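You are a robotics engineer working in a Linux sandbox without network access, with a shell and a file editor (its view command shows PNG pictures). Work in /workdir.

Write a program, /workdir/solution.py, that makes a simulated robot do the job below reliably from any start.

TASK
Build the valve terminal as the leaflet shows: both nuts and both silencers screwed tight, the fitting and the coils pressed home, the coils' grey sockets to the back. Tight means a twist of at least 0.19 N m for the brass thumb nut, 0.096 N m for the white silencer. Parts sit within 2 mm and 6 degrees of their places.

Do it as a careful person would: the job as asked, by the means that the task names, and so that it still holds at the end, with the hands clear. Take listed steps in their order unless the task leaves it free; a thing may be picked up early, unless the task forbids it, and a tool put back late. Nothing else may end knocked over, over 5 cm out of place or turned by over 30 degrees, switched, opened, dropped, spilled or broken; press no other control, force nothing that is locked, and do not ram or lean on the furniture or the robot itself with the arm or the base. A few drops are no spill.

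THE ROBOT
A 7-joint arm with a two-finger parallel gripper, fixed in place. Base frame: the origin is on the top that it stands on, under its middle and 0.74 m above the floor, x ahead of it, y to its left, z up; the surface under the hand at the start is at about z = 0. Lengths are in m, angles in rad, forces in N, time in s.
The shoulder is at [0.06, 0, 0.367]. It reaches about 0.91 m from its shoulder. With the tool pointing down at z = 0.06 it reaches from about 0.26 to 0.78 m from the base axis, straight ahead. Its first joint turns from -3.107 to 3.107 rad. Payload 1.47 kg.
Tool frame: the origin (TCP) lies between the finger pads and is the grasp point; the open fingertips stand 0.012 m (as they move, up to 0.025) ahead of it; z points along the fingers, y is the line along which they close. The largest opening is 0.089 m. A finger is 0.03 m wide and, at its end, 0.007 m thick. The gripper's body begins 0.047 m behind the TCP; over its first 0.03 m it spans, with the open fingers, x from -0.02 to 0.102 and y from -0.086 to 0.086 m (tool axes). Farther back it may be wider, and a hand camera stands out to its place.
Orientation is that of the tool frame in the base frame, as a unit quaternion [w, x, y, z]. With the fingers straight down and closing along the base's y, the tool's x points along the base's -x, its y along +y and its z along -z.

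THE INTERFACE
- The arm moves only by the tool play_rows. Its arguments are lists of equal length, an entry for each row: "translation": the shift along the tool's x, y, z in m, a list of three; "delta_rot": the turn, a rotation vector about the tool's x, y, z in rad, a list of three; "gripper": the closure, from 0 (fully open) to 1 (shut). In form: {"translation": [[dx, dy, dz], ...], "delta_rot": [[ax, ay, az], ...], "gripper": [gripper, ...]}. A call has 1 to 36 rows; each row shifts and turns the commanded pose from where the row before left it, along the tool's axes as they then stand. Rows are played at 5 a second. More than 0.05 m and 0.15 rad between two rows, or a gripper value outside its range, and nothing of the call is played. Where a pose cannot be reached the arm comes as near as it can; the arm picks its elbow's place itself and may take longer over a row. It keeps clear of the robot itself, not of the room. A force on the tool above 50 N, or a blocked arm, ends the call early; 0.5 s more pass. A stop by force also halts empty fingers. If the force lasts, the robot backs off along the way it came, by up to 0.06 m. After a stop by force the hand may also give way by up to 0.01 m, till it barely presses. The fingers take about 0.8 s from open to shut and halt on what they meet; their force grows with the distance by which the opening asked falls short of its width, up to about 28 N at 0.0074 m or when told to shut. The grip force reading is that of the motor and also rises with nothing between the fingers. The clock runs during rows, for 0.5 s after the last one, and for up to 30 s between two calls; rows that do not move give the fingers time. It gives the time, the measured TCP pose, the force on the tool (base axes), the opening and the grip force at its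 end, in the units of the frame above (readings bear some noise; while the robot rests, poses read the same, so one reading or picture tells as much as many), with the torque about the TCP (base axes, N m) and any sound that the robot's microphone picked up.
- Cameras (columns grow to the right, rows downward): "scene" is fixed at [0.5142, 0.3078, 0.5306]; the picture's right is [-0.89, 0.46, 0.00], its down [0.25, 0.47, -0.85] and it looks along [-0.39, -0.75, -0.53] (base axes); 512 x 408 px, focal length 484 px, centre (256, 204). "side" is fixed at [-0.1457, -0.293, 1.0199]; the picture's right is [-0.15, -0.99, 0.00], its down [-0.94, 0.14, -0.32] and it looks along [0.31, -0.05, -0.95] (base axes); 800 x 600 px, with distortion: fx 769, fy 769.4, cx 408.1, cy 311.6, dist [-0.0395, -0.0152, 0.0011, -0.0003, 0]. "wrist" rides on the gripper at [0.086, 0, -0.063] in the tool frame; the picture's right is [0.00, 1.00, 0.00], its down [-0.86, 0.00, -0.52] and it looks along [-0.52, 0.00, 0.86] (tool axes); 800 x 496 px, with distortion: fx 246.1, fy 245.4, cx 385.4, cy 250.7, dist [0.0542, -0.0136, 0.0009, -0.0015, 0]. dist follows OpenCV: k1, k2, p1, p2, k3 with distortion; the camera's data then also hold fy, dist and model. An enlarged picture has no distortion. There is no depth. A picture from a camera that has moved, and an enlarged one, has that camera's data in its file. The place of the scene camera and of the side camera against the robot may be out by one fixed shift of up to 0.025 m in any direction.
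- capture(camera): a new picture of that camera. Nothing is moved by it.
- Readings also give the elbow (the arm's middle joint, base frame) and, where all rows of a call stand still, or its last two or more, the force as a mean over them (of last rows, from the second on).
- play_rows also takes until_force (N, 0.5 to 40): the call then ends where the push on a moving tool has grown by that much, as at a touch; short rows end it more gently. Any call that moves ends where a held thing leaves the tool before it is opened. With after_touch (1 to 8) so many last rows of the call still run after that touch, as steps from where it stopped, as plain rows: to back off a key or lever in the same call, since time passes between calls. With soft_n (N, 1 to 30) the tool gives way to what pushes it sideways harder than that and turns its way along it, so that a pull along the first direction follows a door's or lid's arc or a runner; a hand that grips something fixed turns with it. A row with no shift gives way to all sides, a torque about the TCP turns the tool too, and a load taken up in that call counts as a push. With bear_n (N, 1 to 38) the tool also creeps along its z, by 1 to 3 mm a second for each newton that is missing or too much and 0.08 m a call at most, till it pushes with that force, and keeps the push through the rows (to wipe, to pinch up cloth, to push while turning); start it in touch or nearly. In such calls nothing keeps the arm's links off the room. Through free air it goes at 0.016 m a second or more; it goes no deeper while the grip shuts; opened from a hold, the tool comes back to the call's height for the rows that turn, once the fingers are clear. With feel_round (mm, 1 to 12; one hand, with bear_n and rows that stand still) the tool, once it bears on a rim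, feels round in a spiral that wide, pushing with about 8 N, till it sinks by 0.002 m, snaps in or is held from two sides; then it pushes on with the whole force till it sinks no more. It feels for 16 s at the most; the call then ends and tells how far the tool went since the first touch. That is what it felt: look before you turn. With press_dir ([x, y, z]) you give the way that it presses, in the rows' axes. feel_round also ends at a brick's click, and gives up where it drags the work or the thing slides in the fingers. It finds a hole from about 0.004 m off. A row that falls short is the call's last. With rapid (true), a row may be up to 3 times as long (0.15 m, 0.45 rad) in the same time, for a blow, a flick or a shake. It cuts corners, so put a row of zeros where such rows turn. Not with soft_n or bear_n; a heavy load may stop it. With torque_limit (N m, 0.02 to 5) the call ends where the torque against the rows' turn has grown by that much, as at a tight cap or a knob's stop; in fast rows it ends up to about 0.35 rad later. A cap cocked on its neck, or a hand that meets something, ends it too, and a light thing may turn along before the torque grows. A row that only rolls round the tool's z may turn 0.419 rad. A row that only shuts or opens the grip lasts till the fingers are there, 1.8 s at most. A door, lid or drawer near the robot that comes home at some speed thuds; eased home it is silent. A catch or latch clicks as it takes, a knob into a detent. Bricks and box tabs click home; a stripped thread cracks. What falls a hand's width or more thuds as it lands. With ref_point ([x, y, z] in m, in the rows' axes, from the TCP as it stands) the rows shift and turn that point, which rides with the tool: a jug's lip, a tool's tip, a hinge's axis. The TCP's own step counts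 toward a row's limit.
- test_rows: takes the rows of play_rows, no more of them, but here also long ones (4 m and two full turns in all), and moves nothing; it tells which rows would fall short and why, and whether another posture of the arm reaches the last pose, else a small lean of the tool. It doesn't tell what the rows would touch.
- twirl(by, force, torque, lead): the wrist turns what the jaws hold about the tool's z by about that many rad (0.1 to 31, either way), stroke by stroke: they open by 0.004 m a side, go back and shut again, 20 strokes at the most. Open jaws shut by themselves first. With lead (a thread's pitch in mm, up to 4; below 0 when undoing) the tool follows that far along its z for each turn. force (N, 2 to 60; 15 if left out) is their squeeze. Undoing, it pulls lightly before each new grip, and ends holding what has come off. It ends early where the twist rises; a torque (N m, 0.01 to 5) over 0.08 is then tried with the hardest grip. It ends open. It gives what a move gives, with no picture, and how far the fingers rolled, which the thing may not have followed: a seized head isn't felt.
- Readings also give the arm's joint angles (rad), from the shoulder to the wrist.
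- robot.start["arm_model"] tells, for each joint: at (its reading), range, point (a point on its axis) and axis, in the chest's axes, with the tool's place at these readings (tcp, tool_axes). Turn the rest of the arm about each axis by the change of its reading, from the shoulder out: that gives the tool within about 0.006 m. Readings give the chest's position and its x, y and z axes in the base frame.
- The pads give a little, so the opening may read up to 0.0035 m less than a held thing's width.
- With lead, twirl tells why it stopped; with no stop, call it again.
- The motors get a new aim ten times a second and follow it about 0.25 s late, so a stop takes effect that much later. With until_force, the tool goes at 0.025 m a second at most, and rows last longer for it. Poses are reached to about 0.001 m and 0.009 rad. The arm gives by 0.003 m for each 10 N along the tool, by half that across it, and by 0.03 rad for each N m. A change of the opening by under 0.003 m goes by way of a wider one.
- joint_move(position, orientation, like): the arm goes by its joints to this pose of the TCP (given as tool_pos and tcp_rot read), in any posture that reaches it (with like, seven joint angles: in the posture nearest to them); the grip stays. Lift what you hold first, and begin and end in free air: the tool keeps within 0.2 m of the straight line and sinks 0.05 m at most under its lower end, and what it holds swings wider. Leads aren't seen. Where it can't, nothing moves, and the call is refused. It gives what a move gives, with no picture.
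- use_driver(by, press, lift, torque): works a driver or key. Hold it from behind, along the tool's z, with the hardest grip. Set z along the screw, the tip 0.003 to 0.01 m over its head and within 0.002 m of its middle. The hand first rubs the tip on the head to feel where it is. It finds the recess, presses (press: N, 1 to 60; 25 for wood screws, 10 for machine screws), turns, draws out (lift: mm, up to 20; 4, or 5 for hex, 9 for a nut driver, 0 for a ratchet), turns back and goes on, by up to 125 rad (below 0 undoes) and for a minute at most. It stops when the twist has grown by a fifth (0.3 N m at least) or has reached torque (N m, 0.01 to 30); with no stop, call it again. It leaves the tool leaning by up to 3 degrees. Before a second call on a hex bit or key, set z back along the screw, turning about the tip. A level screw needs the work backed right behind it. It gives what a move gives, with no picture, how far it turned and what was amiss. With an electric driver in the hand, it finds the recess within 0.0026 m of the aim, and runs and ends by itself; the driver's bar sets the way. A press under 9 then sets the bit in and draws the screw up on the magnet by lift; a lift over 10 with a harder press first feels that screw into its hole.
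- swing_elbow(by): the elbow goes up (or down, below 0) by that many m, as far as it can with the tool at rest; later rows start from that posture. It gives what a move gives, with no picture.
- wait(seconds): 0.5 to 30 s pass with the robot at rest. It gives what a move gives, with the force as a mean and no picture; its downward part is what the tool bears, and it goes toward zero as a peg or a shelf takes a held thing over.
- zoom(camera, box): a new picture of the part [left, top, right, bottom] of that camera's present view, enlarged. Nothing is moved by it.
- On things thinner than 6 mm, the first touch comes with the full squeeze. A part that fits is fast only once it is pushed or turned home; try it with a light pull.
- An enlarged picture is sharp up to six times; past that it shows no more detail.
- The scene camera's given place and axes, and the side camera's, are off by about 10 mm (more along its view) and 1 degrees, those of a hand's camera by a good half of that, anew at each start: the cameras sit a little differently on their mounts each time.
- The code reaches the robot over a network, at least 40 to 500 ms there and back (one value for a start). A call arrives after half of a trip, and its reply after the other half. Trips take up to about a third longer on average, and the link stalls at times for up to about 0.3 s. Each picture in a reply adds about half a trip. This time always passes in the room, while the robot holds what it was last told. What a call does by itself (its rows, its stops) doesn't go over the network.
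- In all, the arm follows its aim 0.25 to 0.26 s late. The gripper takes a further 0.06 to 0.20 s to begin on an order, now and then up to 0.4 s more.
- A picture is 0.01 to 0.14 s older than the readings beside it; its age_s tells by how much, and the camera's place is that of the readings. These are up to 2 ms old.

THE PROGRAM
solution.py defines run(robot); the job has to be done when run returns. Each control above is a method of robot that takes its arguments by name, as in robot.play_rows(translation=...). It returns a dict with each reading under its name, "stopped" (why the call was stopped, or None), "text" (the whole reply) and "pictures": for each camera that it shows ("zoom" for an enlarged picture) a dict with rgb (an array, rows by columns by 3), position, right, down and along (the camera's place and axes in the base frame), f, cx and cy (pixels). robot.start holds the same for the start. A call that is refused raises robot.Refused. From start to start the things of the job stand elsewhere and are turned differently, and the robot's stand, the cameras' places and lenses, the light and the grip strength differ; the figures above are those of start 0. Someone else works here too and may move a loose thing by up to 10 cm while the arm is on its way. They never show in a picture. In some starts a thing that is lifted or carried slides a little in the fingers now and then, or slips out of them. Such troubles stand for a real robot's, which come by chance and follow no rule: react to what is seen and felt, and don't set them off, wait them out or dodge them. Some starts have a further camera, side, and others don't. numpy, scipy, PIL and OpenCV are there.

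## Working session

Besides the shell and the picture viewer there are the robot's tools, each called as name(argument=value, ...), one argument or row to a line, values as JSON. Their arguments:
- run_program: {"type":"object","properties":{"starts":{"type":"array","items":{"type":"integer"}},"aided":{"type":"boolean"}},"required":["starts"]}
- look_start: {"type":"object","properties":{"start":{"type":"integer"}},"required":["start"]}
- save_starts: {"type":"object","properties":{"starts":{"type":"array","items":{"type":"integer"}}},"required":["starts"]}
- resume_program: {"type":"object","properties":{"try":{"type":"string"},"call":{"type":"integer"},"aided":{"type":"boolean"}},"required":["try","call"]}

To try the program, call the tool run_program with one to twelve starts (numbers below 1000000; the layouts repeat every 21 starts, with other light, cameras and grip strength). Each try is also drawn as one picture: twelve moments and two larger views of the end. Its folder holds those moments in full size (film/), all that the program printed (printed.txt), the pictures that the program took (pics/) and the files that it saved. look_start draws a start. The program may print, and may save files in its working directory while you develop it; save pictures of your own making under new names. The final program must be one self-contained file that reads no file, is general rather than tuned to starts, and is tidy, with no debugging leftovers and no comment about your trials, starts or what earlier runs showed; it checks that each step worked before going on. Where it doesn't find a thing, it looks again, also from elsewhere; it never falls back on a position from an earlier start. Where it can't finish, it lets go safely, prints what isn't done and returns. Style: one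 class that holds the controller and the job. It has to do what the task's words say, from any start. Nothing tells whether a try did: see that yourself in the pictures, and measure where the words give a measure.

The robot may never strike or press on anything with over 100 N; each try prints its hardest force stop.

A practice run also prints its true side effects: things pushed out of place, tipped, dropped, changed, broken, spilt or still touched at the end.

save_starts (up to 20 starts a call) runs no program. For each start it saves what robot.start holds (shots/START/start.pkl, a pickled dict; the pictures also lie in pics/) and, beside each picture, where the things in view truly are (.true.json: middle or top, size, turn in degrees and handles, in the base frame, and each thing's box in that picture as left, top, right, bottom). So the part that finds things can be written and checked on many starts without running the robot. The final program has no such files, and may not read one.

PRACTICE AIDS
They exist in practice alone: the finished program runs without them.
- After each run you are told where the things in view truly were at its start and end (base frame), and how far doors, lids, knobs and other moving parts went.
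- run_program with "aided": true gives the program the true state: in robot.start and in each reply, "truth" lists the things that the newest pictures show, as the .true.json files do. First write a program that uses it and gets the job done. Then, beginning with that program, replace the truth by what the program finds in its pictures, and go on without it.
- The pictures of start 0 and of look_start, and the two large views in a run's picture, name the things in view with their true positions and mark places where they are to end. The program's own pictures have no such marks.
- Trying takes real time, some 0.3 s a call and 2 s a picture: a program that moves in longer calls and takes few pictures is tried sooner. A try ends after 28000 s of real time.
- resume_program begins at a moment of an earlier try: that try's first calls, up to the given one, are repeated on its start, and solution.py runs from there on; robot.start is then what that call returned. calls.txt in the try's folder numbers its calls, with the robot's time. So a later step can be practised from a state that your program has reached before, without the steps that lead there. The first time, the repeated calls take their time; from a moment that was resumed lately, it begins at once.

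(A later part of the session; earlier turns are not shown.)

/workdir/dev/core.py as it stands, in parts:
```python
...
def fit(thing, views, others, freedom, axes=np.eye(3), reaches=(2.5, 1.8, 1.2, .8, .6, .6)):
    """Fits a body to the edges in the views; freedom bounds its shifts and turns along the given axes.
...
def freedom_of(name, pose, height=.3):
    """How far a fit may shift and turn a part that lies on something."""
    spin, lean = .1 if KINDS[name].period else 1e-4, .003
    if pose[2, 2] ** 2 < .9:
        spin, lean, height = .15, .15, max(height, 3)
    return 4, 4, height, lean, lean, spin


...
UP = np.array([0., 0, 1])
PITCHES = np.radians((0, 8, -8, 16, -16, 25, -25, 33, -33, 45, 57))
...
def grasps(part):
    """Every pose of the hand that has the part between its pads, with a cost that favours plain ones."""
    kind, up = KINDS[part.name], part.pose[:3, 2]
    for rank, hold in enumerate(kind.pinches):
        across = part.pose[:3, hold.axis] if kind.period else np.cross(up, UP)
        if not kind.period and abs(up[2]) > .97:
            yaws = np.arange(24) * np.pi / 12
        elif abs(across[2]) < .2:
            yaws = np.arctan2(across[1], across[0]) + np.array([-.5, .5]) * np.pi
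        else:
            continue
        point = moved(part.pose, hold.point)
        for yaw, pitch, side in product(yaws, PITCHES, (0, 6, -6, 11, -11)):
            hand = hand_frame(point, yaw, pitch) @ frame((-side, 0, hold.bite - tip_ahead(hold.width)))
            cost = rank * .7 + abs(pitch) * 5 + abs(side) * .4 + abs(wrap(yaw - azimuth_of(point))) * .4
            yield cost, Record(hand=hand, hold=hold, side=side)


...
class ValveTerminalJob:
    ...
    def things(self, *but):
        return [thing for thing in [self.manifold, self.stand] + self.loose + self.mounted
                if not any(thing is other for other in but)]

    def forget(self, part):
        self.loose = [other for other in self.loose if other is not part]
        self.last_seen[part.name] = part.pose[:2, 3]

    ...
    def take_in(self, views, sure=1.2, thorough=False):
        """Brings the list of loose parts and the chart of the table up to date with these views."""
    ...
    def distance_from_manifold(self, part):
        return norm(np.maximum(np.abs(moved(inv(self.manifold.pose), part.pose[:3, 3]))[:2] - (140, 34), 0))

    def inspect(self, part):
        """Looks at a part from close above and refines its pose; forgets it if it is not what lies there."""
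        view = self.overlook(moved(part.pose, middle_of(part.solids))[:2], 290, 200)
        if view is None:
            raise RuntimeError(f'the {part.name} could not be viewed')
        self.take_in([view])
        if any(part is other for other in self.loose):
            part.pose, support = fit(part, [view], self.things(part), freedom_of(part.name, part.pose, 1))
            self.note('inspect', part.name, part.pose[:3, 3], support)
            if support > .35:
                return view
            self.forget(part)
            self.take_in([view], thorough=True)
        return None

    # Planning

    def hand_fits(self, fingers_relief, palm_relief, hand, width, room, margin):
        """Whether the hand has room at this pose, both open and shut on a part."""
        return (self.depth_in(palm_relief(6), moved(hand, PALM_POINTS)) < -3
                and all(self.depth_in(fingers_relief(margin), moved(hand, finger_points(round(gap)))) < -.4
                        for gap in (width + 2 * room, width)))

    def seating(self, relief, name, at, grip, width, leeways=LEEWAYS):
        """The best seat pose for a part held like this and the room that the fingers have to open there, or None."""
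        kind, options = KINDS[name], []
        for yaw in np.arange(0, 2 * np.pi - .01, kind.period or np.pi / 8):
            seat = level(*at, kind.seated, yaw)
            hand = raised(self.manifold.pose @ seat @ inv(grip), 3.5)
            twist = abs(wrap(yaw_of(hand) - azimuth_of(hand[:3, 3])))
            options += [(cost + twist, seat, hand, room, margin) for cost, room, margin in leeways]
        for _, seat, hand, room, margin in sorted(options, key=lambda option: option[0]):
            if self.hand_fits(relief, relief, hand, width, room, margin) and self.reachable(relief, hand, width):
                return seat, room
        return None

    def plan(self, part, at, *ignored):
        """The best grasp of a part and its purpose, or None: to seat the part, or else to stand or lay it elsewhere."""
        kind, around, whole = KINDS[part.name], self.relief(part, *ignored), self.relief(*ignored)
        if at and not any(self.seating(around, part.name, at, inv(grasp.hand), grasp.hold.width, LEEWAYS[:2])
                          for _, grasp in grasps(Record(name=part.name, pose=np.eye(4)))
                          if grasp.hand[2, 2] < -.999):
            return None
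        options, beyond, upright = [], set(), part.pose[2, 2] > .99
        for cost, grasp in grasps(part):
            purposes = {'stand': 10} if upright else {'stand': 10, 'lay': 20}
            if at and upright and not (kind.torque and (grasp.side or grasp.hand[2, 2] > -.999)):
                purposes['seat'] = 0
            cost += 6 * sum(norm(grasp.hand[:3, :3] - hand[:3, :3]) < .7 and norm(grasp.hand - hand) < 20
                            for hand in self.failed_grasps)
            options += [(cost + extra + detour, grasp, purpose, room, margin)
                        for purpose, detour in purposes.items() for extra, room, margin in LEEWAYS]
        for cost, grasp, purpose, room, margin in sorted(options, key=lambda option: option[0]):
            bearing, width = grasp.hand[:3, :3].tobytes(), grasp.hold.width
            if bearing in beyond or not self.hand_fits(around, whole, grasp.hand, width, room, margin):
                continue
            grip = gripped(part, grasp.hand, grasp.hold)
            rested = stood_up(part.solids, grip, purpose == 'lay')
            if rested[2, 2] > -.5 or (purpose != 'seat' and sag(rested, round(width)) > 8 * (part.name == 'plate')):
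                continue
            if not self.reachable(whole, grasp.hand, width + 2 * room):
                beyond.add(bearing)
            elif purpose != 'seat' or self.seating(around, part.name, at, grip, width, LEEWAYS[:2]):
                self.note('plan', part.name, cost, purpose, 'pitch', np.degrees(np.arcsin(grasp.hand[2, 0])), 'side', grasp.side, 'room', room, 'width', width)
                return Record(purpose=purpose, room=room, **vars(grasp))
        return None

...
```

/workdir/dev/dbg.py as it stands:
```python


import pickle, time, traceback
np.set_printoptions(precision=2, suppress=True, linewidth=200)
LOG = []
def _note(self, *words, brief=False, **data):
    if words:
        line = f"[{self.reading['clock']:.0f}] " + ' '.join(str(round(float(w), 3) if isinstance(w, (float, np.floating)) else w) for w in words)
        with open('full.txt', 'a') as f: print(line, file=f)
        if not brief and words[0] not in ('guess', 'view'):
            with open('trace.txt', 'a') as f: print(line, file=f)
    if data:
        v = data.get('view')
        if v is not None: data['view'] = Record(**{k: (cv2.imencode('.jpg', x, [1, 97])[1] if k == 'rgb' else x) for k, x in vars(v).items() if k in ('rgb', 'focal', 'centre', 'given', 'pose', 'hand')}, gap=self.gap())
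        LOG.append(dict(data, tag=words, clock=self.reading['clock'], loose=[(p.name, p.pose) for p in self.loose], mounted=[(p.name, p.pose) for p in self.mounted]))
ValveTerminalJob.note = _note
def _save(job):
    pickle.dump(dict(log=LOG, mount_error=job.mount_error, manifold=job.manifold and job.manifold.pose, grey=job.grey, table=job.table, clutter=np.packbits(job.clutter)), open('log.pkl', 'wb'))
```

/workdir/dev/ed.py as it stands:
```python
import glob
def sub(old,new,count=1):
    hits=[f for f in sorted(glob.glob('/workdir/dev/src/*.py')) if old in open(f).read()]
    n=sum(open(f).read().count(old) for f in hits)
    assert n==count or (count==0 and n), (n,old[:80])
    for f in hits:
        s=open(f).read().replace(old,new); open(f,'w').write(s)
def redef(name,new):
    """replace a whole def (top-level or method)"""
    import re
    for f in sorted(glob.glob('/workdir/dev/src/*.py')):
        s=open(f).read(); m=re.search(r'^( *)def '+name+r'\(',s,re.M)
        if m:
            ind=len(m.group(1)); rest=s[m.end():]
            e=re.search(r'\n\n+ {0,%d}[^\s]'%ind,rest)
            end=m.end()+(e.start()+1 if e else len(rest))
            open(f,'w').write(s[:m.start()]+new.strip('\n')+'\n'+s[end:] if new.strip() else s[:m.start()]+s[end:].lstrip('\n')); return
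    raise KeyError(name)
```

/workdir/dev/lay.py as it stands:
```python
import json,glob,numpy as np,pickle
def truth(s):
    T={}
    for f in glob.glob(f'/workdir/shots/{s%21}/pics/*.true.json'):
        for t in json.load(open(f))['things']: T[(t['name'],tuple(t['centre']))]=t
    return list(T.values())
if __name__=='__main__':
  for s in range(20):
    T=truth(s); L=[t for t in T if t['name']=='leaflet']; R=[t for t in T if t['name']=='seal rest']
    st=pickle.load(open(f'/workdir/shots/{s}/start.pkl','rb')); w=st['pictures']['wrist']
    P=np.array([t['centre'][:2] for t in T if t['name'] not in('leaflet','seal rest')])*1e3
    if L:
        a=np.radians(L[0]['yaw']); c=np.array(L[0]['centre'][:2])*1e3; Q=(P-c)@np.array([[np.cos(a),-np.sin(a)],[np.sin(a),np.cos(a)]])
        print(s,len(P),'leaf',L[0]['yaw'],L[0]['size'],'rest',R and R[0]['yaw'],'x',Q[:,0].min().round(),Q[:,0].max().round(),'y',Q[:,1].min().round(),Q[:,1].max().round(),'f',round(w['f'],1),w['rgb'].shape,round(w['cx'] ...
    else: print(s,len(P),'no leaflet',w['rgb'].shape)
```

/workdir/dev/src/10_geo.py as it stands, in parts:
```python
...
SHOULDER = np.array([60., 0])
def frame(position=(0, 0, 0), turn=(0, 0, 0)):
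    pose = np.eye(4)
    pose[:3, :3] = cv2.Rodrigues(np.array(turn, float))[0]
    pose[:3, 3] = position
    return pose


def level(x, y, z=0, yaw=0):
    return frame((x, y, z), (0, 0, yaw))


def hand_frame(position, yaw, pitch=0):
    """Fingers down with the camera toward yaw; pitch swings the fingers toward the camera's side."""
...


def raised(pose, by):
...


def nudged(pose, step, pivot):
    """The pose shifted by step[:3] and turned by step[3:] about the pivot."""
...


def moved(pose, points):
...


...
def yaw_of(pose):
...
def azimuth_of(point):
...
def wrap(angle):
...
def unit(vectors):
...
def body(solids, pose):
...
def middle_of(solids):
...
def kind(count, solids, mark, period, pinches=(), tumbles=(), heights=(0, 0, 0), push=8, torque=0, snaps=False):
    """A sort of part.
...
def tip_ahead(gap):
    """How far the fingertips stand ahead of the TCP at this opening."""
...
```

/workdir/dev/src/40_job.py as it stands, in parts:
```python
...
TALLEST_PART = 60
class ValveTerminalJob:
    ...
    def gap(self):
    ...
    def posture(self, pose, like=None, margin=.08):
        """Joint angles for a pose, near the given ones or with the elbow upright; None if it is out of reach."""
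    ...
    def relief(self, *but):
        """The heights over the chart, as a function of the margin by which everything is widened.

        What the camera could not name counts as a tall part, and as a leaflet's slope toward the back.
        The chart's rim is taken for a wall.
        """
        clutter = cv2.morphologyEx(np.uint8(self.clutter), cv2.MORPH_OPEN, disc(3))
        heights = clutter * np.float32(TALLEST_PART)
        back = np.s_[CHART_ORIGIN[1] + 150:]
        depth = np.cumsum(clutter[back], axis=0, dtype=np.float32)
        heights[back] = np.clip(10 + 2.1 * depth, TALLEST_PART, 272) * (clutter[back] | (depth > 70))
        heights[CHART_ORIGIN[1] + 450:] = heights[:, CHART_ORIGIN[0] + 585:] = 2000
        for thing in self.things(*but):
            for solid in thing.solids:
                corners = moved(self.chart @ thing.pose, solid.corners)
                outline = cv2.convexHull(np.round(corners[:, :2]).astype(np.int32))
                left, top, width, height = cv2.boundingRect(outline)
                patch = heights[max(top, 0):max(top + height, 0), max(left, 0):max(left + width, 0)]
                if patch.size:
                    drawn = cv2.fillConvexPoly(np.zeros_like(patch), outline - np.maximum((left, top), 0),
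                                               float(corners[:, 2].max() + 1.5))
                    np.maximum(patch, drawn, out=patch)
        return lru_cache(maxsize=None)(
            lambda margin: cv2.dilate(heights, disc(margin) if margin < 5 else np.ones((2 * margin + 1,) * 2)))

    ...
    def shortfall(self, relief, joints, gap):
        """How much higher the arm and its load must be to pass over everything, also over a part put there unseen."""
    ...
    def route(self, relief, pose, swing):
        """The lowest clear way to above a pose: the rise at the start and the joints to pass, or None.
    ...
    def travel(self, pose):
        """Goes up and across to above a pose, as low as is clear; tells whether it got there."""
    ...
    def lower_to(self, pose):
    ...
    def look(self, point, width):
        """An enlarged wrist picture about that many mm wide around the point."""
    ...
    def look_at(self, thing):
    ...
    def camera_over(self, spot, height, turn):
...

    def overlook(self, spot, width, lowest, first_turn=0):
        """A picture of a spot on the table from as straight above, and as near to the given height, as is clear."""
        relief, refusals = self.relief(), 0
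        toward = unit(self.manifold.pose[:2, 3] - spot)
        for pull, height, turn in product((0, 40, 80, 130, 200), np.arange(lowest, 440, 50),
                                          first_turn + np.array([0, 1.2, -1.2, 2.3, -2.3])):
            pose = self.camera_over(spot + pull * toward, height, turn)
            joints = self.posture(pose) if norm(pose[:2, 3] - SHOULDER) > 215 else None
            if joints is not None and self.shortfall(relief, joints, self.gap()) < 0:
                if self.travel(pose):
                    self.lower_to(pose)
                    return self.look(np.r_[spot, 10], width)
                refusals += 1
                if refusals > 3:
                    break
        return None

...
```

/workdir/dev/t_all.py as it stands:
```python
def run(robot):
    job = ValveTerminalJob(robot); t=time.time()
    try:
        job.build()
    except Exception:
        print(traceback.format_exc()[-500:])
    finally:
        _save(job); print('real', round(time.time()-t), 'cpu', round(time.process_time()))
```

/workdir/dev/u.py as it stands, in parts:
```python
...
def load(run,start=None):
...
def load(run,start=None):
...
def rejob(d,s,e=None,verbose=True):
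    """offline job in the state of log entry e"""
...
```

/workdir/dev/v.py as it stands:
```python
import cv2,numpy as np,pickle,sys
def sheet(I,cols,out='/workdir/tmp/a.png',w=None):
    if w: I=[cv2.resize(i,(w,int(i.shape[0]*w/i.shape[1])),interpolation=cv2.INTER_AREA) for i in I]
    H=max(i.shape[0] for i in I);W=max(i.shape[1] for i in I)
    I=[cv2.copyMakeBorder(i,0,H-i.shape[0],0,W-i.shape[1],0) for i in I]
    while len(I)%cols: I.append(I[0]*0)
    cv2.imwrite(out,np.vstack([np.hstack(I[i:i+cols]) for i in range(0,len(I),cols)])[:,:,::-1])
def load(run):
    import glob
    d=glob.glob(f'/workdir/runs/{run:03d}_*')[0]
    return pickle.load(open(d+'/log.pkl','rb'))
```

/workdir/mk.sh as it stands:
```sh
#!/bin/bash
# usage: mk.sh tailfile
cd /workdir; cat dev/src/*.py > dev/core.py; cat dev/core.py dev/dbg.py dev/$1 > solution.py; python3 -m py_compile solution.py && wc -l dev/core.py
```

View /workdir/tmp/a.png

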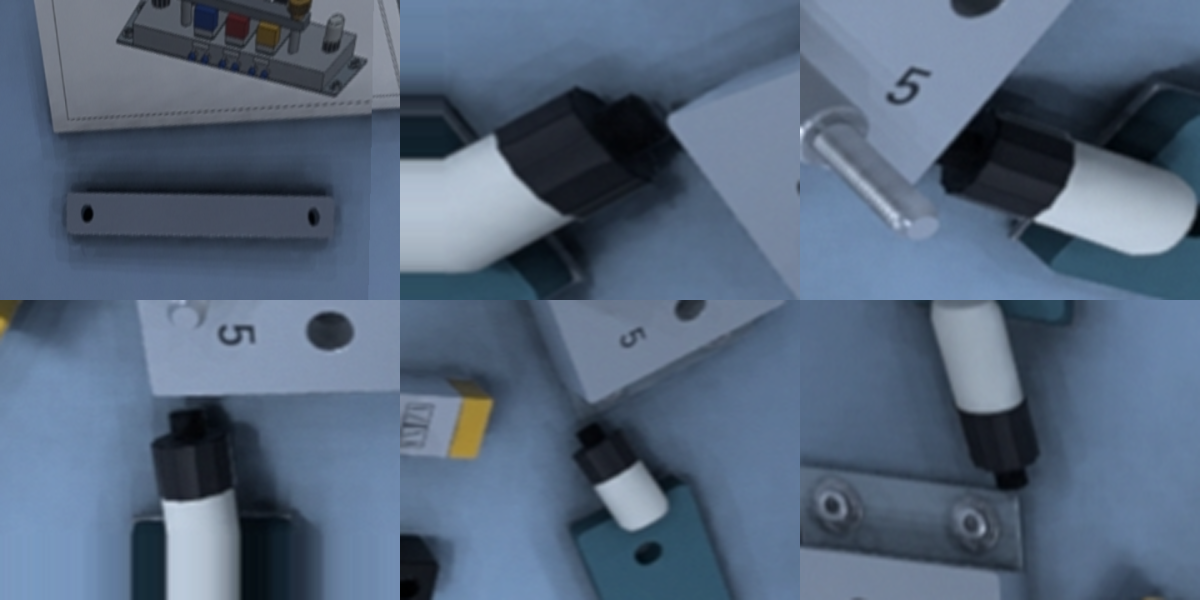

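```bash
cd /workdir; cat > tmp/e.py <<'E'
exec(open('/workdir/dev/ed.py').read())
sub('''        heights[back] = np.clip(10 + 2.1 * depth, TALLEST_PART, 272) * (clutter[back] | (depth > 70))
''','''        _, patches, sizes, _ = cv2.connectedComponentsWithStats(clutter[back])
        leaflet = (clutter[back] > 0) & (sizes[:, 4] > 12000)[patches] | (depth > 70)
        np.copyto(heights[back], np.minimum(4 + 2.1 * depth, 272), where=leaflet)
''')
sub('''        for yaw, pitch, side in product(yaws, PITCHES, (0, 6, -6, 11, -11)):
            hand = hand_frame(point, yaw, pitch) @ frame((-side, 0, hold.bite - tip_ahead(hold.width)))
            cost = rank * .7 + abs(pitch) * 5 + abs(side) * .4 + abs(wrap(yaw - azimuth_of(point))) * .4
            yield cost, Record(hand=hand, hold=hold, side=side)''','''        leans = [(pitch, 0, side) for pitch in PITCHES for side in (0, 6, -6, 11, -11)]
        if kind.period and hold.width < 25 and hold.bite > 3:
            leans += [(pitch, roll, 0) for pitch in PITCHES[:5] for roll in (-.24, .24)]
        for yaw, (pitch, roll, side) in product(yaws, leans):
            hand = (hand_frame(point, yaw, pitch) @ frame(turn=(roll, 0, 0))
                    @ frame((-side, 0, hold.bite - 10 * abs(roll) - tip_ahead(hold.width))))
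            cost = (rank * .7 + abs(pitch) * 5 + abs(roll) * 25 + abs(side) * .4
                    + abs(wrap(yaw - azimuth_of(point))) * .4)
            yield cost, Record(hand=hand, hold=hold, side=side, roll=roll)''')
sub('''            if at and upright and not (kind.torque and (grasp.side or grasp.hand[2, 2] > -.999)):''',
'''            if at and upright and not grasp.roll and not (kind.torque and (grasp.side or grasp.hand[2, 2] > -.999)):''')
sub("upright = [], set(), part.pose[2, 2] > .99","upright = [], set(), part.pose[2, 2] > .998")
sub("'side', grasp.side, 'room'","'roll', grasp.roll, 'side', grasp.side, 'room'")
redef('overlook','''
    def hover_over(self, spot, lowest, first_turn=0):
        """Takes the camera as straight above a spot, and as near to the given height, as is clear."""
        relief, refusals = self.relief(), 0
        toward = unit(self.manifold.pose[:2, 3] - spot)
        for pull, height, turn in product((0, 40, 80, 130, 200), np.arange(lowest, 440, 50),
                                          first_turn + np.array([0, 1.2, -1.2, 2.3, -2.3])):
            pose = self.camera_over(spot + pull * toward, height, turn)
            joints = self.posture(pose) if norm(pose[:2, 3] - SHOULDER) > 215 else None
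            if joints is not None and self.shortfall(relief, joints, self.gap()) < 0:
                if self.travel(pose):
                    self.lower_to(pose)
                    return True
                refusals += 1
                if refusals > 3:
                    break
        return False

    def overlook(self, spot, width, lowest, first_turn=0):
        return self.look(np.r_[spot, 10], width) if self.hover_over(spot, lowest, first_turn) else None
''')
redef('inspect','''
    def inspect(self, part):
        """Looks at a part from close above and refines its pose; forgets it if it is not what lies there."""
        view = self.overlook(moved(part.pose, middle_of(part.solids))[:2], 290, 200)
        if view is None:
            raise RuntimeError(f'the {part.name} could not be viewed')
        self.take_in([view])
        if any(part is other for other in self.loose):
            part.pose, support = fit(part, [view], self.things(part), freedom_of(part.name, part.pose))
            self.note('inspect', part.name, part.pose[:3, 3], support, view=view, pose=part.pose, name=part.name)
            on_table = part.pose[2, 2] > .998 and abs(part.pose[2, 3]) < 2 and self.distance_from_manifold(part) > 15
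            if support < (.5 if on_table else .8):
                support = self.triangulate(part, view)
            if support > .35:
                return view
            self.forget(part)
            self.take_in([view], thorough=True)
        return None

    def triangulate(self, part, view):
        """Finds a part's height and lean with a second picture from the side; tells how well both fit."""
        middle, eye = moved(part.pose, middle_of(part.solids)), view.pose[:3, 3]
        aside = np.cross(UP, unit(middle - (*SHOULDER, 0)))[:2] * np.sign(-azimuth_of(middle))
        views = [view, self.look_at(part)] if self.hover_over(eye[:2] + 80 * aside, 200) else [view]
        hinge = np.cross(UP, part.pose[:3, 2])
        tilts = (0, .22, -.22, .44, -.44) if norm(hinge) > .5 else (0,)
        freedom = np.maximum(freedom_of(part.name, part.pose, 3), (0, 0, 0, .05, .05, 0))
        starts = [nudged(part.pose, np.r_[unit(eye - middle) * rise, unit(hinge) * tilt], middle)
                  for rise, tilt in product((0, 5, -5, 10, -10, -15), tilts)]
        pose, support = max((fit(body(part.solids, start), views, self.things(part), freedom) for start in starts),
                            key=lambda result: result[1])
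        part.pose = level(*pose[:3, 3], yaw_of(pose)) if pose[2, 2] > .998 else pose
        self.note('stereo', part.name, part.pose[:3, 3], np.degrees(np.arccos(pose[2, 2])), support, view=views[-1], pose=part.pose, name=part.name)
        return support
''')
E
python3 tmp/e.py && ./mk.sh t_all.py; (time python3 tmp/p.py 16) 2>&1 | cut -c1-200 | grep -E "bar|plate|real"
```

```text
1552 dev/core.py
16 plate 149 [18.8, 'stand', 'pitch', -25.0, 'roll', 0.0, 'side', 11.0, 'room', 7.0, 'width', 23.0] 0.9s spot [ 50. 125.  30.] route (0, 68, 1) 0.1s
16 plate 142 [8.7, 'seat', 'pitch', -25.0, 'roll', 0.0, 'side', 11.0, 'room', 7.0, 'width', 23.0] 0.3s seat room 4.5 route (0, 85, 1) 0.1s
16 plate 154 [18.8, 'stand', 'pitch', -25.0, 'roll', 0.0, 'side', 11.0, 'room', 7.0, 'width', 23.0] 0.7s spot [ 50. 125.  30.] route (0, 139, 2) 0.1s
16 bar 368 [2.6, 'seat', 'pitch', 0.0, 'roll', 0.0, 'side', 0.0, 'room', 4.5, 'width', 16.0] 0.3s seat room 4.5 route (0, 111, 1) 0.1s
real	0m10.528s
```

run_program(
  starts=[7,2,11,14,16,5],
)

```text
start 7: the program ran to its end; ended at 1516 s after 564 calls; force stops 0; side effects: none; picture: runs/019_start7/film.png
truly, at the start (base frame, m): green seal plate middle [0.296, 0.178, 0.018], turned -45.0 degrees; blue valve middle [0.388, -0.13, 0.029], turned 43.0 degrees; green seal plate middle [0.334, 0.14, 0.018], turned -45.0 degrees; red valve middle [0.34, 0.282, 0.029], turned 149.0 degrees; green seal plate middle [0.372, 0.102, 0.018], turned -45.0 degrees; yellow valve middle [0.249, 0.016, 0.029], turned -134.0 degrees; clamp bar middle [0.582, -0.041, 0.006], turned -41.0 degrees; black solenoid coil middle [0.698, -0.456, 0.013], turned -121.0 degrees; black solenoid coil middle [0.635, -0.162, 0.013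], turned 68.0 degrees; black solenoid coil middle [0.776, -0.366, 0.013], turned -83.0 degrees; brass thumb nut middle [0.487, -0.067, 0.011], turned -124.0 degrees; brass thumb nut middle [0.409, -0.277, 0.011], turned 62.0 degrees; white silencer middle [0.725, -0.134, 0.022], turned -155.0 degrees; white silencer middle [0.342, -0.189, 0.022], turned -105.0 degrees; blue supply fitting middle [0.769, -0.266, 0.014], turned -67.0 degrees; seal rest middle [0.334, 0.14, 0.008], turned -45.0 degrees
truly, at the end (base frame, m): green seal plate middle [0.481, -0.128, 0.032], turned -45.0 degrees; blue valve middle [0.427, -0.074, 0.062], turned -44.0 degrees; green seal plate middle [0.454, -0.1, 0.032], turned 134.0 degrees; red valve middle [0.454, -0.101, 0.062], turned -44.0 degrees; green seal plate middle [0.427, -0.074, 0.032], turned -45.0 degrees; yellow valve middle [0.481, -0.128, 0.062], turned -45.0 degrees; clamp bar middle [0.446, -0.11, 0.069], turned -45.0 degrees; black solenoid coil middle [0.469, -0.086, 0.076], turned -45.0 degrees; black solenoid coil middle [0.442, -0.059, 0.076], turned -44.0 degrees; black solenoid coil middle [0.496, -0.113, 0.076], turned -45.0 degrees; brass thumb nut middle [0.398, -0.063, 0.086], turned 149.0 degrees; brass thumb nut middle [0.492, -0.156, 0.086], turned 67.0 degrees; white silencer middle [0.532, -0.17, 0.045], turned -154.0 degrees; white silencer middle [0.385, -0.023, 0.045], turned -99.0 degrees; blue supply fitting middle [0.421, -0.038, 0.035], turned 3.0 degrees; leaflet middle [0.723, 0.053, 0.133], turned -44.0 degrees
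Trying again: the plate cannot be put on as it sits in the fingers.
Trying again: the coil is not where it was.
real 1207 cpu 115

start 2: the program ran to its end; ended at 1308 s after 539 calls; force stops 0; side effects: none; picture: runs/019_start2/film.png
truly, at the start (base frame, m): green seal plate middle [0.204, 0.15, 0.018], turned -41.0 degrees; blue valve middle [0.28, -0.033, 0.029], turned -109.0 degrees; green seal plate middle [0.244, 0.114, 0.018], turned -41.0 degrees; red valve middle [0.407, 0.225, 0.029], turned 136.0 degrees; green seal plate middle [0.285, 0.078, 0.018], turned -41.0 degrees; yellow valve middle [0.279, -0.133, 0.029], turned -20.0 degrees; clamp bar middle [0.572, -0.01, 0.006], turned 134.0 degrees; black solenoid coil middle [0.717, -0.256, 0.013], turned 106.0 degrees; black solenoid coil middle [0.462, 0.035, 0.013], turned -70.0 degrees; black solenoid coil middle [0.42, -0.272, 0.013], turned -39.0 degrees; brass thumb nut middle [0.357, -0.112, 0.011], turned 8.0 degrees; brass thumb nut middle [0.676, -0.158, 0.011], turned -169.0 degrees; white silencer middle [0.797, -0.252, 0.022], turned -84.0 degrees; white silencer middle [0.6, -0.142, 0.022], turned -115.0 degrees; blue supply fitting middle [0.492, -0.278, 0.014], turned 25.0 degrees; fitting holder middle [0.614, -0.302, 0.007], turned -45.0 degrees
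truly, at the end (base frame, m): green seal plate middle [0.455, -0.101, 0.032], turned -45.0 degrees; blue valve middle [0.427, -0.074, 0.062], turned -44.0 degrees; green seal plate middle [0.481, -0.127, 0.032], turned -45.0 degrees; red valve middle [0.454, -0.1, 0.062], turned -44.0 degrees; green seal plate middle [0.427, -0.073, 0.032], turned -45.0 degrees; yellow valve middle [0.481, -0.127, 0.062], turned -45.0 degrees; clamp bar middle [0.446, -0.109, 0.069], turned 135.0 degrees; black solenoid coil middle [0.496, -0.112, 0.076], turned -45.0 degrees; black solenoid coil middle [0.442, -0.059, 0.076], turned -44.0 degrees; black solenoid coil middle [0.469, -0.085, 0.076], turned -44.0 degrees; brass thumb nut middle [0.398, -0.063, 0.086], turned -39.0 degrees; brass thumb nut middle [0.492, -0.156, 0.086], turned 172.0 degrees; white silencer middle [0.532, -0.17, 0.045], turned -82.0 degrees; white silencer middle [0.385, -0.023, 0.045], turned -112.0 degrees; blue supply fitting middle [0.421, -0.038, 0.035], turned 92.0 degrees; leaflet middle [0.671, 0.103, 0.133], turned -46.0 degrees
Trying again: the plate cannot be put on as it sits in the fingers.
Trying again: the plate cannot be put on as it sits in the fingers.
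real 1036 cpu 109

start 11: the program ran to its end; ended at 59 s after 43 calls; force stops 0; side effects: none; picture: runs/019_start11/film.png
truly, at the start (base frame, m): green seal plate middle [0.314, 0.035, 0.018], turned -72.0 degrees; blue valve middle [0.061, -0.165, 0.029], turned -53.0 degrees; green seal plate middle [0.331, -0.016, 0.018], turned -72.0 degrees; red valve middle [0.175, -0.162, 0.029], turned -39.0 degrees; green seal plate middle [0.347, -0.067, 0.018], turned -72.0 degrees; yellow valve middle [0.189, -0.048, 0.029], turned 174.0 degrees; clamp bar middle [0.15, -0.319, 0.006], turned -117.0 degrees; black solenoid coil middle [0.428, -0.514, 0.013], turned -76.0 degrees; black solenoid coil middle [0.35, -0.476, 0.013], turned 141.0 degrees; black solenoid coil middle [0.006, -0.509, 0.013], turned 57.0 degrees; brass thumb nut middle [0.375, -0.137, 0.011], turned 78.0 degrees; brass thumb nut middle [0.409, -0.456, 0.011], turned -63.0 degrees; white silencer middle [0.288, -0.561, 0.01], turned -72.0 degrees; white silencer middle [0.327, -0.348, 0.022], turned 1.0 degrees; blue supply fitting middle [0.06, -0.522, 0.014], turned -27.0 degrees; fitting holder middle [0.22, -0.565, 0.007], turned -88.0 degrees
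truly, at the end (base frame, m): green seal plate middle [0.314, 0.035, 0.018], turned -72.0 degrees; blue valve middle [0.061, -0.165, 0.029], turned -53.0 degrees; green seal plate middle [0.331, -0.016, 0.018], turned -72.0 degrees; red valve middle [0.175, -0.162, 0.029], turned -39.0 degrees; green seal plate middle [0.347, -0.067, 0.018], turned -72.0 degrees; yellow valve middle [0.189, -0.048, 0.029], turned 174.0 degrees; clamp bar middle [0.15, -0.319, 0.006], turned -117.0 degrees; black solenoid coil middle [0.428, -0.514, 0.013], turned -76.0 degrees; black solenoid coil middle [0.35, -0.476, 0.013], turned 141.0 degrees; black solenoid coil middle [0.006, -0.509, 0.013], turned 57.0 degrees; brass thumb nut middle [0.375, -0.137, 0.011], turned 78.0 degrees; brass thumb nut middle [0.409, -0.456, 0.011], turned -63.0 degrees; white silencer middle [0.288, -0.561, 0.01], turned -72.0 degrees; white silencer middle [0.327, -0.348, 0.022], turned 1.0 degrees; blue supply fitting middle [0.06, -0.522, 0.014], turned -27.0 degrees; fitting holder middle [0.22, -0.565, 0.007], turned -88.0 degrees
Traceback (most recent call last):
  File "solution.py", line 1574, in run
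    job.build()
    ~~~~~~~~~^^
  File "solution.py", line 1538, in build
    self.locate_manifold()
    ~~~~~~~~~~~~~~~~~~~~^^
  File "solution.py", line 974, in locate_manifold
    raise RuntimeError('the manifold was not found')
RuntimeError: the manifold was not found

real 96 cpu 19

start 14: the program ran to its end; ended at 548 s after 213 calls; force stops 0; side effects: none; picture: runs/019_start14/film.png
truly, at the start (base frame, m): green seal plate middle [0.325, 0.286, 0.018], turned -68.0 degrees; blue valve middle [0.268, 0.039, 0.029], turned 5.0 degrees; green seal plate middle [0.346, 0.236, 0.018], turned -68.0 degrees; red valve middle [0.225, 0.138, 0.029], turned -82.0 degrees; green seal plate middle [0.366, 0.186, 0.018], turned -68.0 degrees; yellow valve middle [0.419, -0.195, 0.029], turned 99.0 degrees; clamp bar middle [0.295, -0.091, 0.006], turned 121.0 degrees; black solenoid coil middle [0.654, -0.146, 0.013], turned -17.0 degrees; black solenoid coil middle [0.64, -0.213, 0.013], turned -147.0 degrees; black solenoid coil middle [0.448, -0.266, 0.013], turned -169.0 degrees; brass thumb nut middle [0.588, -0.018, 0.011], turned 123.0 degrees; brass thumb nut middle [0.484, 0.081, 0.011], turned -49.0 degrees; white silencer middle [0.682, -0.191, 0.022], turned -109.0 degrees; white silencer middle [0.512, -0.201, 0.015], turned 56.0 degrees; blue supply fitting middle [0.768, -0.296, 0.014], turned 90.0 degrees; seal rest middle [0.346, 0.236, 0.008], turned -68.0 degrees
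truly, at the end (base frame, m): green seal plate middle [0.325, 0.286, 0.018], turned -68.0 degrees; blue valve middle [0.268, 0.039, 0.029], turned 5.0 degrees; green seal plate middle [0.419, -0.065, 0.032], turned 135.0 degrees; red valve middle [0.225, 0.138, 0.029], turned -82.0 degrees; green seal plate middle [0.392, -0.039, 0.032], turned 135.0 degrees; yellow valve middle [0.419, -0.195, 0.029], turned 99.0 degrees; clamp bar middle [0.295, -0.091, 0.006], turned 121.0 degrees; black solenoid coil middle [0.654, -0.146, 0.013], turned -17.0 degrees; black solenoid coil middle [0.64, -0.213, 0.013], turned -147.0 degrees; black solenoid coil middle [0.448, -0.266, 0.013], turned -169.0 degrees; brass thumb nut middle [0.588, -0.018, 0.011], turned 123.0 degrees; brass thumb nut middle [0.484, 0.081, 0.011], turned -49.0 degrees; white silencer middle [0.35, 0.013, 0.045], turned -107.0 degrees; white silencer middle [0.497, -0.135, 0.045], turned 81.0 degrees; blue supply fitting middle [0.386, -0.002, 0.035], turned 158.0 degrees; seal rest middle [0.346, 0.236, 0.008], turned -68.0 degrees
Trying again: the plate could not be reached that way.
Trying again: the plate could not be viewed.
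Trying again: the plate could not be viewed.
Trying again: the plate could not be viewed.
Trying again: the plate could not be viewed.
Trying again: the plate could not be viewed.
Traceback (most recent call last):
  File "solution.py", line 1574, in run
    job.build()
    ~~~~~~~~~^^
  File "solution.py", line 1551, in build
    raise LookupError(f'the {name} could not be mounted')
LookupError: the plate could not be mounted

real 506 cpu 93

start 16: the program ran to its end; ended at 70 s after 44 calls; force stops 0; side effects: none; picture: runs/019_start16/film.png
truly, at the start (base frame, m): green seal plate middle [0.206, 0.055, 0.018], turned -93.0 degrees; blue valve middle [0.37, 0.075, 0.029], turned -9.0 degrees; green seal plate middle [0.203, 0.001, 0.018], turned -93.0 degrees; red valve middle [0.047, -0.284, 0.029], turned -151.0 degrees; green seal plate middle [0.2, -0.053, 0.018], turned -93.0 degrees; yellow valve middle [0.088, -0.389, 0.029], turned -62.0 degrees; clamp bar middle [0.373, -0.193, 0.006], turned 89.0 degrees; black solenoid coil middle [0.254, -0.669, 0.013], turned 76.0 degrees; black solenoid coil middle [0.309, -0.645, 0.013], turned 136.0 degrees; black solenoid coil middle [0.048, -0.543, 0.013], turned -46.0 degrees; brass thumb nut middle [0.245, -0.468, 0.011], turned -36.0 degrees; brass thumb nut middle [0.296, -0.23, 0.011], turned 166.0 degrees; white silencer middle [0.105, -0.527, 0.022], turned -95.0 degrees; white silencer middle [0.297, -0.524, 0.022], turned 64.0 degrees; blue supply fitting middle [0.295, -0.352, 0.014], turned 97.0 degrees; fitting holder middle [0.17, -0.548, 0.007], turned -90.0 degrees
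truly, at the end (base frame, m): green seal plate middle [0.206, 0.055, 0.018], turned -93.0 degrees; blue valve middle [0.37, 0.075, 0.029], turned -9.0 degrees; green seal plate middle [0.203, 0.001, 0.018], turned -93.0 degrees; red valve middle [0.047, -0.284, 0.029], turned -151.0 degrees; green seal plate middle [0.2, -0.053, 0.018], turned -93.0 degrees; yellow valve middle [0.088, -0.389, 0.029], turned -62.0 degrees; clamp bar middle [0.373, -0.193, 0.006], turned 89.0 degrees; black solenoid coil middle [0.254, -0.669, 0.013], turned 76.0 degrees; black solenoid coil middle [0.309, -0.645, 0.013], turned 136.0 degrees; black solenoid coil middle [0.048, -0.543, 0.013], turned -46.0 degrees; brass thumb nut middle [0.245, -0.468, 0.011], turned -36.0 degrees; brass thumb nut middle [0.296, -0.23, 0.011], turned 166.0 degrees; white silencer middle [0.105, -0.527, 0.022], turned -95.0 degrees; white silencer middle [0.297, -0.524, 0.022], turned 64.0 degrees; blue supply fitting middle [0.295, -0.352, 0.014], turned 97.0 degrees; fitting holder middle [0.17, -0.548, 0.007], turned -90.0 degrees
Traceback (most recent call last):
  File "solution.py", line 1574, in run
    job.build()
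    ~~~~~~~~~^^
  File "solution.py", line 1538, in build
    self.locate_manifold()
    ~~~~~~~~~~~~~~~~~~~~^^
  File "solution.py", line 974, in locate_manifold
    raise RuntimeError('the manifold was not found')
RuntimeError: the manifold was not found

real 113 cpu 22

start 5: the program ran to its end; ended at 1287 s after 505 calls; force stops 0; side effects: none; picture: runs/019_start5/film.png
truly, at the start (base frame, m): green seal plate middle [0.637, 0.361, 0.018], turned -117.0 degrees; blue valve middle [0.819, 0.229, 0.029], turned -122.0 degrees; green seal plate middle [0.612, 0.313, 0.018], turned -117.0 degrees; red valve middle [0.309, 0.326, 0.029], turned -39.0 degrees; green seal plate middle [0.587, 0.265, 0.018], turned -117.0 degrees; yellow valve middle [0.712, 0.206, 0.029], turned 81.0 degrees; clamp bar middle [0.52, 0.136, 0.006], turned 48.0 degrees; black solenoid coil middle [0.268, -0.235, 0.013], turned -15.0 degrees; black solenoid coil middle [0.227, 0.193, 0.013], turned 159.0 degrees; black solenoid coil middle [0.192, -0.264, 0.013], turned 134.0 degrees; brass thumb nut middle [0.324, 0.198, 0.011], turned -71.0 degrees; brass thumb nut middle [0.107, -0.182, 0.011], turned 28.0 degrees; white silencer middle [0.376, -0.044, 0.022], turned -42.0 degrees; white silencer middle [0.306, -0.059, 0.022], turned -96.0 degrees; blue supply fitting middle [0.171, 0.049, 0.014], turned -103.0 degrees; seal rest middle [0.612, 0.313, 0.008], turned -117.0 degrees
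truly, at the end (base frame, m): green seal plate middle [0.367, 0.085, 0.032], turned -136.0 degrees; blue valve middle [0.421, 0.138, 0.062], turned -135.0 degrees; green seal plate middle [0.394, 0.111, 0.032], turned -135.0 degrees; red valve middle [0.395, 0.111, 0.062], turned -135.0 degrees; green seal plate middle [0.421, 0.138, 0.032], turned -135.0 degrees; yellow valve middle [0.368, 0.084, 0.062], turned -135.0 degrees; clamp bar middle [0.386, 0.121, 0.069], turned 45.0 degrees; black solenoid coil middle [0.41, 0.097, 0.076], turned -135.0 degrees; black solenoid coil middle [0.436, 0.124, 0.076], turned -135.0 degrees; black solenoid coil middle [0.383, 0.07, 0.076], turned -135.0 degrees; brass thumb nut middle [0.432, 0.167, 0.086], turned -88.0 degrees; brass thumb nut middle [0.338, 0.074, 0.086], turned 42.0 degrees; white silencer middle [0.325, 0.034, 0.045], turned 3.0 degrees; white silencer middle [0.472, 0.181, 0.045], turned -47.0 degrees; blue supply fitting middle [0.457, 0.145, 0.035], turned -148.0 degrees; fitting holder middle [0.193, -0.048, 0.007], turned -135.0 degrees
Trying again: the nut is not where it was.
real 1012 cpu 106
```

```bash
cd /workdir; for s in 11 16; do cut -c1-260 runs/019_start$s/trace.txt | head -14; echo; done; grep -v found runs/019_start14/trace.txt | cut -c1-260 | head -80
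```

```text
[10] refused [ 214.44 -239.73  351.82] [-1.   -0.93 -0.    2.76  0.    1.05 -0.  ] it found no way there; nothing moved
[15] refused [ 213.02 -237.72  351.82] [-1.   -0.94 -0.    2.76  0.    1.05 -0.  ] it found no way there; nothing moved
[19] refused [ 118.74 -347.06  351.82] [-1.4  -0.63 -0.    2.61  0.    0.91 -0.  ] it found no way there; nothing moved
[25] refused [ 211.5  -213.75  351.82] [-0.95 -1.04 -0.    2.8   0.    1.12 -0.01] it found no way there; nothing moved
[30] refused [ 213.1  -238.71  351.82] [-1.   -0.93 -0.    2.76  0.    1.05 -0.  ] it found no way there; nothing moved
[35] refused [ 103.45 -258.37  351.82] [-1.4  -1.04 -0.    2.8   0.    1.12 -0.01] it found no way there; nothing moved

[11] refused [ 164.87 -235.52  351.76] [-1.15 -1.06 -0.    2.81  0.    1.13 -0.01] it found no way there; nothing moved
[26] refused [ 165.73 -232.48  351.76] [-1.15 -1.07 -0.    2.82  0.    1.14 -0.01] it found no way there; nothing moved
[33] refused [ 211.97 -214.58  351.76] [-0.96 -1.03 -0.    2.8   0.    1.11 -0.01] it found no way there; nothing moved
[37] refused [ 166.16 -237.98  351.76] [-1.15 -1.05 -0.    2.81  0.    1.12 -0.01] it found no way there; nothing moved
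[41] refused [ 103.51 -259.32  351.76] [-1.41 -1.03 -0.    2.8   0.    1.11 -0.01] it found no way there; nothing moved

[16] cal -2.5 [419.82 -64.28  -2.17] 0.75
[19] cal -1.25 [419.63 -63.07  -1.98] 0.736
[23] cal 0 [417.55 -63.27  -2.64] 0.877
[27] cal 1.25 [416.89 -65.47  -2.27] 0.862
[30] cal 2.5 [418.16 -65.76  -1.35] 0.841
[30] mount [ 2.01 -1.23 -2.78] [-5.56 -3.64 -2.65] [418.21 -64.79] -0.784 0.138
[30] given [ 86.24   0.03 -63.14] [-425.64 -426.78 1531.93]
[117] inspect fitting [ 767.57 -295.62   -0.01] 1.0
[117] plan fitting 1.447 seat pitch 16.0 roll 0 side 0 room 7 width 15
[126] near fitting [ 0.01  0.01 -0.12] 0.762
[134] held fitting [ 0.48 -0.02  0.34] [-0.    1.17 -0.01] 0.745 gap 14.7
[143] steady 0.663 of 0.745
[143] seat [ 0.22  0.09 -0.5 ] [ 0.19 -0.4  -0.31] 0.748
[148] > play_rows [380.94  -4.96  58.91] [-0.3, 1.5, 3.8] 14.7 None ['heard: snap']
[148] depth 8.49 need 3.5 [-0.08  0.19] [-0.3, 1.5, 3.8]
[150] pushed 0.51 [-0.7, 0.9, 1.8] True
[153] VERIFY fitting [ 0.15 -0.02  0.34] [-0.27  0.1   0.  ] 0.811
[159] inspect silencer [ 681.05 -189.74    0.  ] 0.898
[159] plan silencer 0.014 seat pitch 0.0 roll 0 side 0 room 7 width 19.7
[166] near silencer [-0.02 -0.04  0.07] 0.648
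[174] held silencer [-0.5  -0.02  0.82] [ 0.12  0.22 -0.  ] 0.763 gap 20.1
[182] steady 0.773 of 0.763
[182] seat [-0.05 -0.05 -0.31] [-0.04  0.07  0.15] 0.742
[189] depth 2.922 need 2.4 [0.54 0.37] [0.4, -0.2, 0.5]
[258] twirl 0.14 [348.89  12.9   62.3 ] ['fingers rolled: 18.186', 'strokes: 8', 'stopped: the twist at the wrist rose to the torque asked for']
[270] twirl 0.157 [349.09  13.    62.2 ] ['fingers rolled: 0.035', 'strokes: 2', 'stopped: the twist at the wrist rose to the torque asked for']
[272] VERIFY silencer [-0.06  0.02 -0.34] [ 0.12  0.18 -0.  ] 0.727
[297] inspect silencer [ 495.48 -187.3     6.76] 0.713
[300] stereo silencer [ 495.87 -187.93    4.69] 63.041 0.652
[300] plan silencer 11.498 stand pitch -16.0 roll 0 side 0 room 7 width 19.7
[310] near silencer [-0.4   0.4   1.24] 0.656
[318] held silencer [ 0.3  -0.19 -0.88] [-0.07 -0.36 -0.09] 0.812 gap 19.6
[324] steady 0.796 of 0.812
[335] set down silencer [ 383.76 -313.14   -1.15] 1.0 0
[342] inspect silencer [ 384.11 -312.98    0.  ] 0.889
[342] plan silencer 0.007 seat pitch 0.0 roll 0 side 0 room 7 width 19.7
[348] near silencer [-0.   -0.01  0.03] 0.793
[360] held silencer [-0.37 -0.02  0.69] [0.13 0.03 0.  ] 0.833 gap 19.5
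[368] steady 0.797 of 0.833
[368] seat [-0.37  0.24 -0.3 ] [ 0.06  0.05 -1.21] 0.527
[376] depth 3.493 need 2.4 [ 0.01 -0.12] [0.3, 1.0, 0.9]
[445] twirl 0.14 [ 496.31 -133.64   59.68] ['fingers rolled: 18.186', 'strokes: 8', 'stopped: the twist at the wrist rose to the torque asked for']
[457] twirl 0.157 [ 496.61 -133.54   59.58] ['fingers rolled: 0.035', 'strokes: 2', 'stopped: the twist at the wrist rose to the torque asked for']
[458] VERIFY silencer [ 0.   -0.02 -0.69] [-0.02  0.14 -0.  ] 0.699
[465] inspect plate [365.95 186.33  16.03] 0.98
[465] plan plate 0.566 seat pitch 0.0 roll 0 side 0 room 7 width 58
[474] near plate [-0.12 -0.07 -0.28] 0.917
[481] held plate [-0.3  -0.04  0.12] [-0.42  0.92  0.36] 0.895 gap 57.7
[490] steady 0.834 of 0.895
[490] seat [-0.18  0.23  0.33] [ 0.09 -0.05 -0.22] 0.69
[499] depth 6.938 need 3.2 [ 0.26 -0.29] [-0.2, 0.7, 0.3]
[500] pushed 1.262 [0.4, 0.2, 0.2] False
[504] VERIFY plate [ 0.   -0.05 -0.64] [ 0.13 -0.35  0.22] 0.882
[508] inspect plate [345.03 236.2   16.03] 0.931
[508] plan plate 0.508 seat pitch 0.0 roll 0 side 0 room 7 width 58
[517] near plate [ 0.07 -0.01  0.09] 0.927
[523] held plate [-0.21 -0.03  0.08] [ 0.25  0.47 -0.25] 0.918 gap 58.0
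[530] steady 0.736 of 0.918
[530] slid? [-0.12  0.02  0.26] [ 0.06  1.16 -0.  ] 0.769
[530] seat [-0.13  0.28  0.32] [ 0.3  -0.02  0.01] 0.673
[536] depth 6.989 need 3.2 [0.38 0.55] [0.7, 0.1, 0.0]
[537] pushed 1.611 [0.2, 1.0, -0.6] False
[541] VERIFY plate [-0.08  0.24  0.02] [ 0.09 -0.74  0.2 ] 0.747
[546] inspect plate [324.72 286.46  16.03] 0.907
[546] plan plate 0.455 seat pitch 0.0 roll 0 side 0 room 7 width 58
[548] no route [324.72 286.46  41.6 ]
[548] TROUBLE the plate could not be reached that way
[548] no route [279.15 237.2  116.81]
[548] no route [354.12 226.14 116.81]
[548] no route [262.3  311.08 116.81]
[548] no route [391.82 285.3  116.81]
[548] TROUBLE the plate could not be viewed
[548] no route [279.15 237.2  116.81]
[548] no route [354.12 226.14 116.81]
[548] no route [262.3  311.08 116.81]
[548] no route [391.82 285.3  116.81]
[548] TROUBLE the plate could not be viewed
[548] no route [279.15 237.2  116.81]
[548] no route [354.12 226.14 116.81]
[548] no route [262.3  311.08 116.81]
```

```bash
cd /workdir; cat > tmp/r1.py <<'E'
exec(open('/workdir/dev/u.py').read())
d=load(19,14); e=[e for e in d['log'] if e['tag'][0]=='inspect'][-1]
j=rejob(d,14,e); H=e['view'].hand.copy()
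q=j.posture(H); print(q, H[:3,3], moved(inv(j.manifold.pose),H[:3,3]))
j.aim=H; j.reading=dict(j.reading); j.reading['joint angles']=q; j.reading['finger_gap']=.072
rel=j.relief()
pose=hand_frame((324.72,286.46,41.6),yaw_of(e['pose']))
if abs(wrap(yaw_of(pose)-azimuth_of(pose[:3,3])))>1.6: pose=hand_frame((324.72,286.46,41.6),yaw_of(e['pose'])+np.pi)
print(j.route(rel,pose,0))
height=41.6
for k in range(10):
    start,goal=(raised(end,max(0,height-end[2,3])) for end in (j.aim,pose))
    st=[j.posture(start,j.joints(),-.05),j.posture(goal,margin=.04)]
    print(height,st)
    leg=np.linspace(*st,10); need=max(j.shortfall(rel,x,72) for x in leg); print(need)
    if need<0: break
    height+=need+4
im=cv2.applyColorMap(np.uint8(np.clip(rel(0),0,300)*.85),cv2.COLORMAP_JET)[::-1].copy()
cv2.imwrite('tmp/a.png',cv2.resize(im,None,fx=.7,fy=.7))
E
python3 tmp/r1.py; grep -E "^\[54[0-9]" runs/019_start14/full.txt | cut -c1-200 | head -20
```

```text
[ 0.84 -0.    0.01  2.97  0.06 -0.09 -0.04] [278.33 237.52 116.36] [-312.5   115.33  116.36]
(np.float64(0.0), array([[ 0.82,  0.25, -0.  ,  2.54,  0.  ,  0.35, -1.14]]), array([[ -0.38,   0.92,   0.  , 324.72],
       [  0.92,   0.38,   0.  , 286.46],
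       [  0.  ,   0.  ,  -1.  ,  95.52],
       [  0.  ,   0.  ,   0.  ,   1.  ]]))
41.6 [array([ 0.84, -0.  ,  0.01,  2.97,  0.06, -0.09, -0.04]), array([ 0.82,  0.44,  0.  ,  2.51,  0.  ,  0.19, -1.14])]
49.92329322940794
95.52329322940794 [array([ 0.84, -0.  ,  0.01,  2.97,  0.06, -0.09, -0.04]), array([ 0.82,  0.25, -0.  ,  2.54,  0.  ,  0.35, -1.14])]
-3.9809841233430774
[540] > play_rows [418.86 -64.12  51.91] [-0.1, -0.1, -0.7] 72.5 None []
[541] > play_rows [416.96 -64.32  85.61] [0.5, 0.5, 0.0] 72.5 None []
[541] > zoom [416.96 -64.32  85.61] [0.5, 0.5, 0.0] 72.5 None []
[541] VERIFY plate [-0.08  0.24  0.02] [ 0.09 -0.74  0.2 ] 0.747
[543] > play_rows [415.85 -62.91 117.95] [-0.2, 0.1, 0.0] 72.5 None []
[545] > joint_move [279.05 237.59 118.45] [-0.2, -0.1, -0.1] 72.5 None []
[546] > play_rows [278.75 237.79 116.75] [0.7, 0.1, 0.0] 72.5 None []
[546] > zoom [278.75 237.79 116.75] [0.7, 0.1, 0.0] 72.5 None []
[546] view
[546] inspect plate [324.72 286.46  16.03] 0.907
[546] plan plate 0.455 seat pitch 0.0 roll 0 side 0 room 7 width 58
[548] > play_rows [278.33 237.12 116.36] [0.2, 0.9, -0.2] 72.5 None []
[548] no route [324.72 286.46  41.6 ]
[548] TROUBLE the plate could not be reached that way
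[548] no route [279.15 237.2  116.81]
[548] no route [354.12 226.14 116.81]
[548] no route [262.3  311.08 116.81]
[548] no route [391.82 285.3  116.81]
[548] TROUBLE the plate could not be viewed
[548] no route [279.15 237.2  116.81]
```

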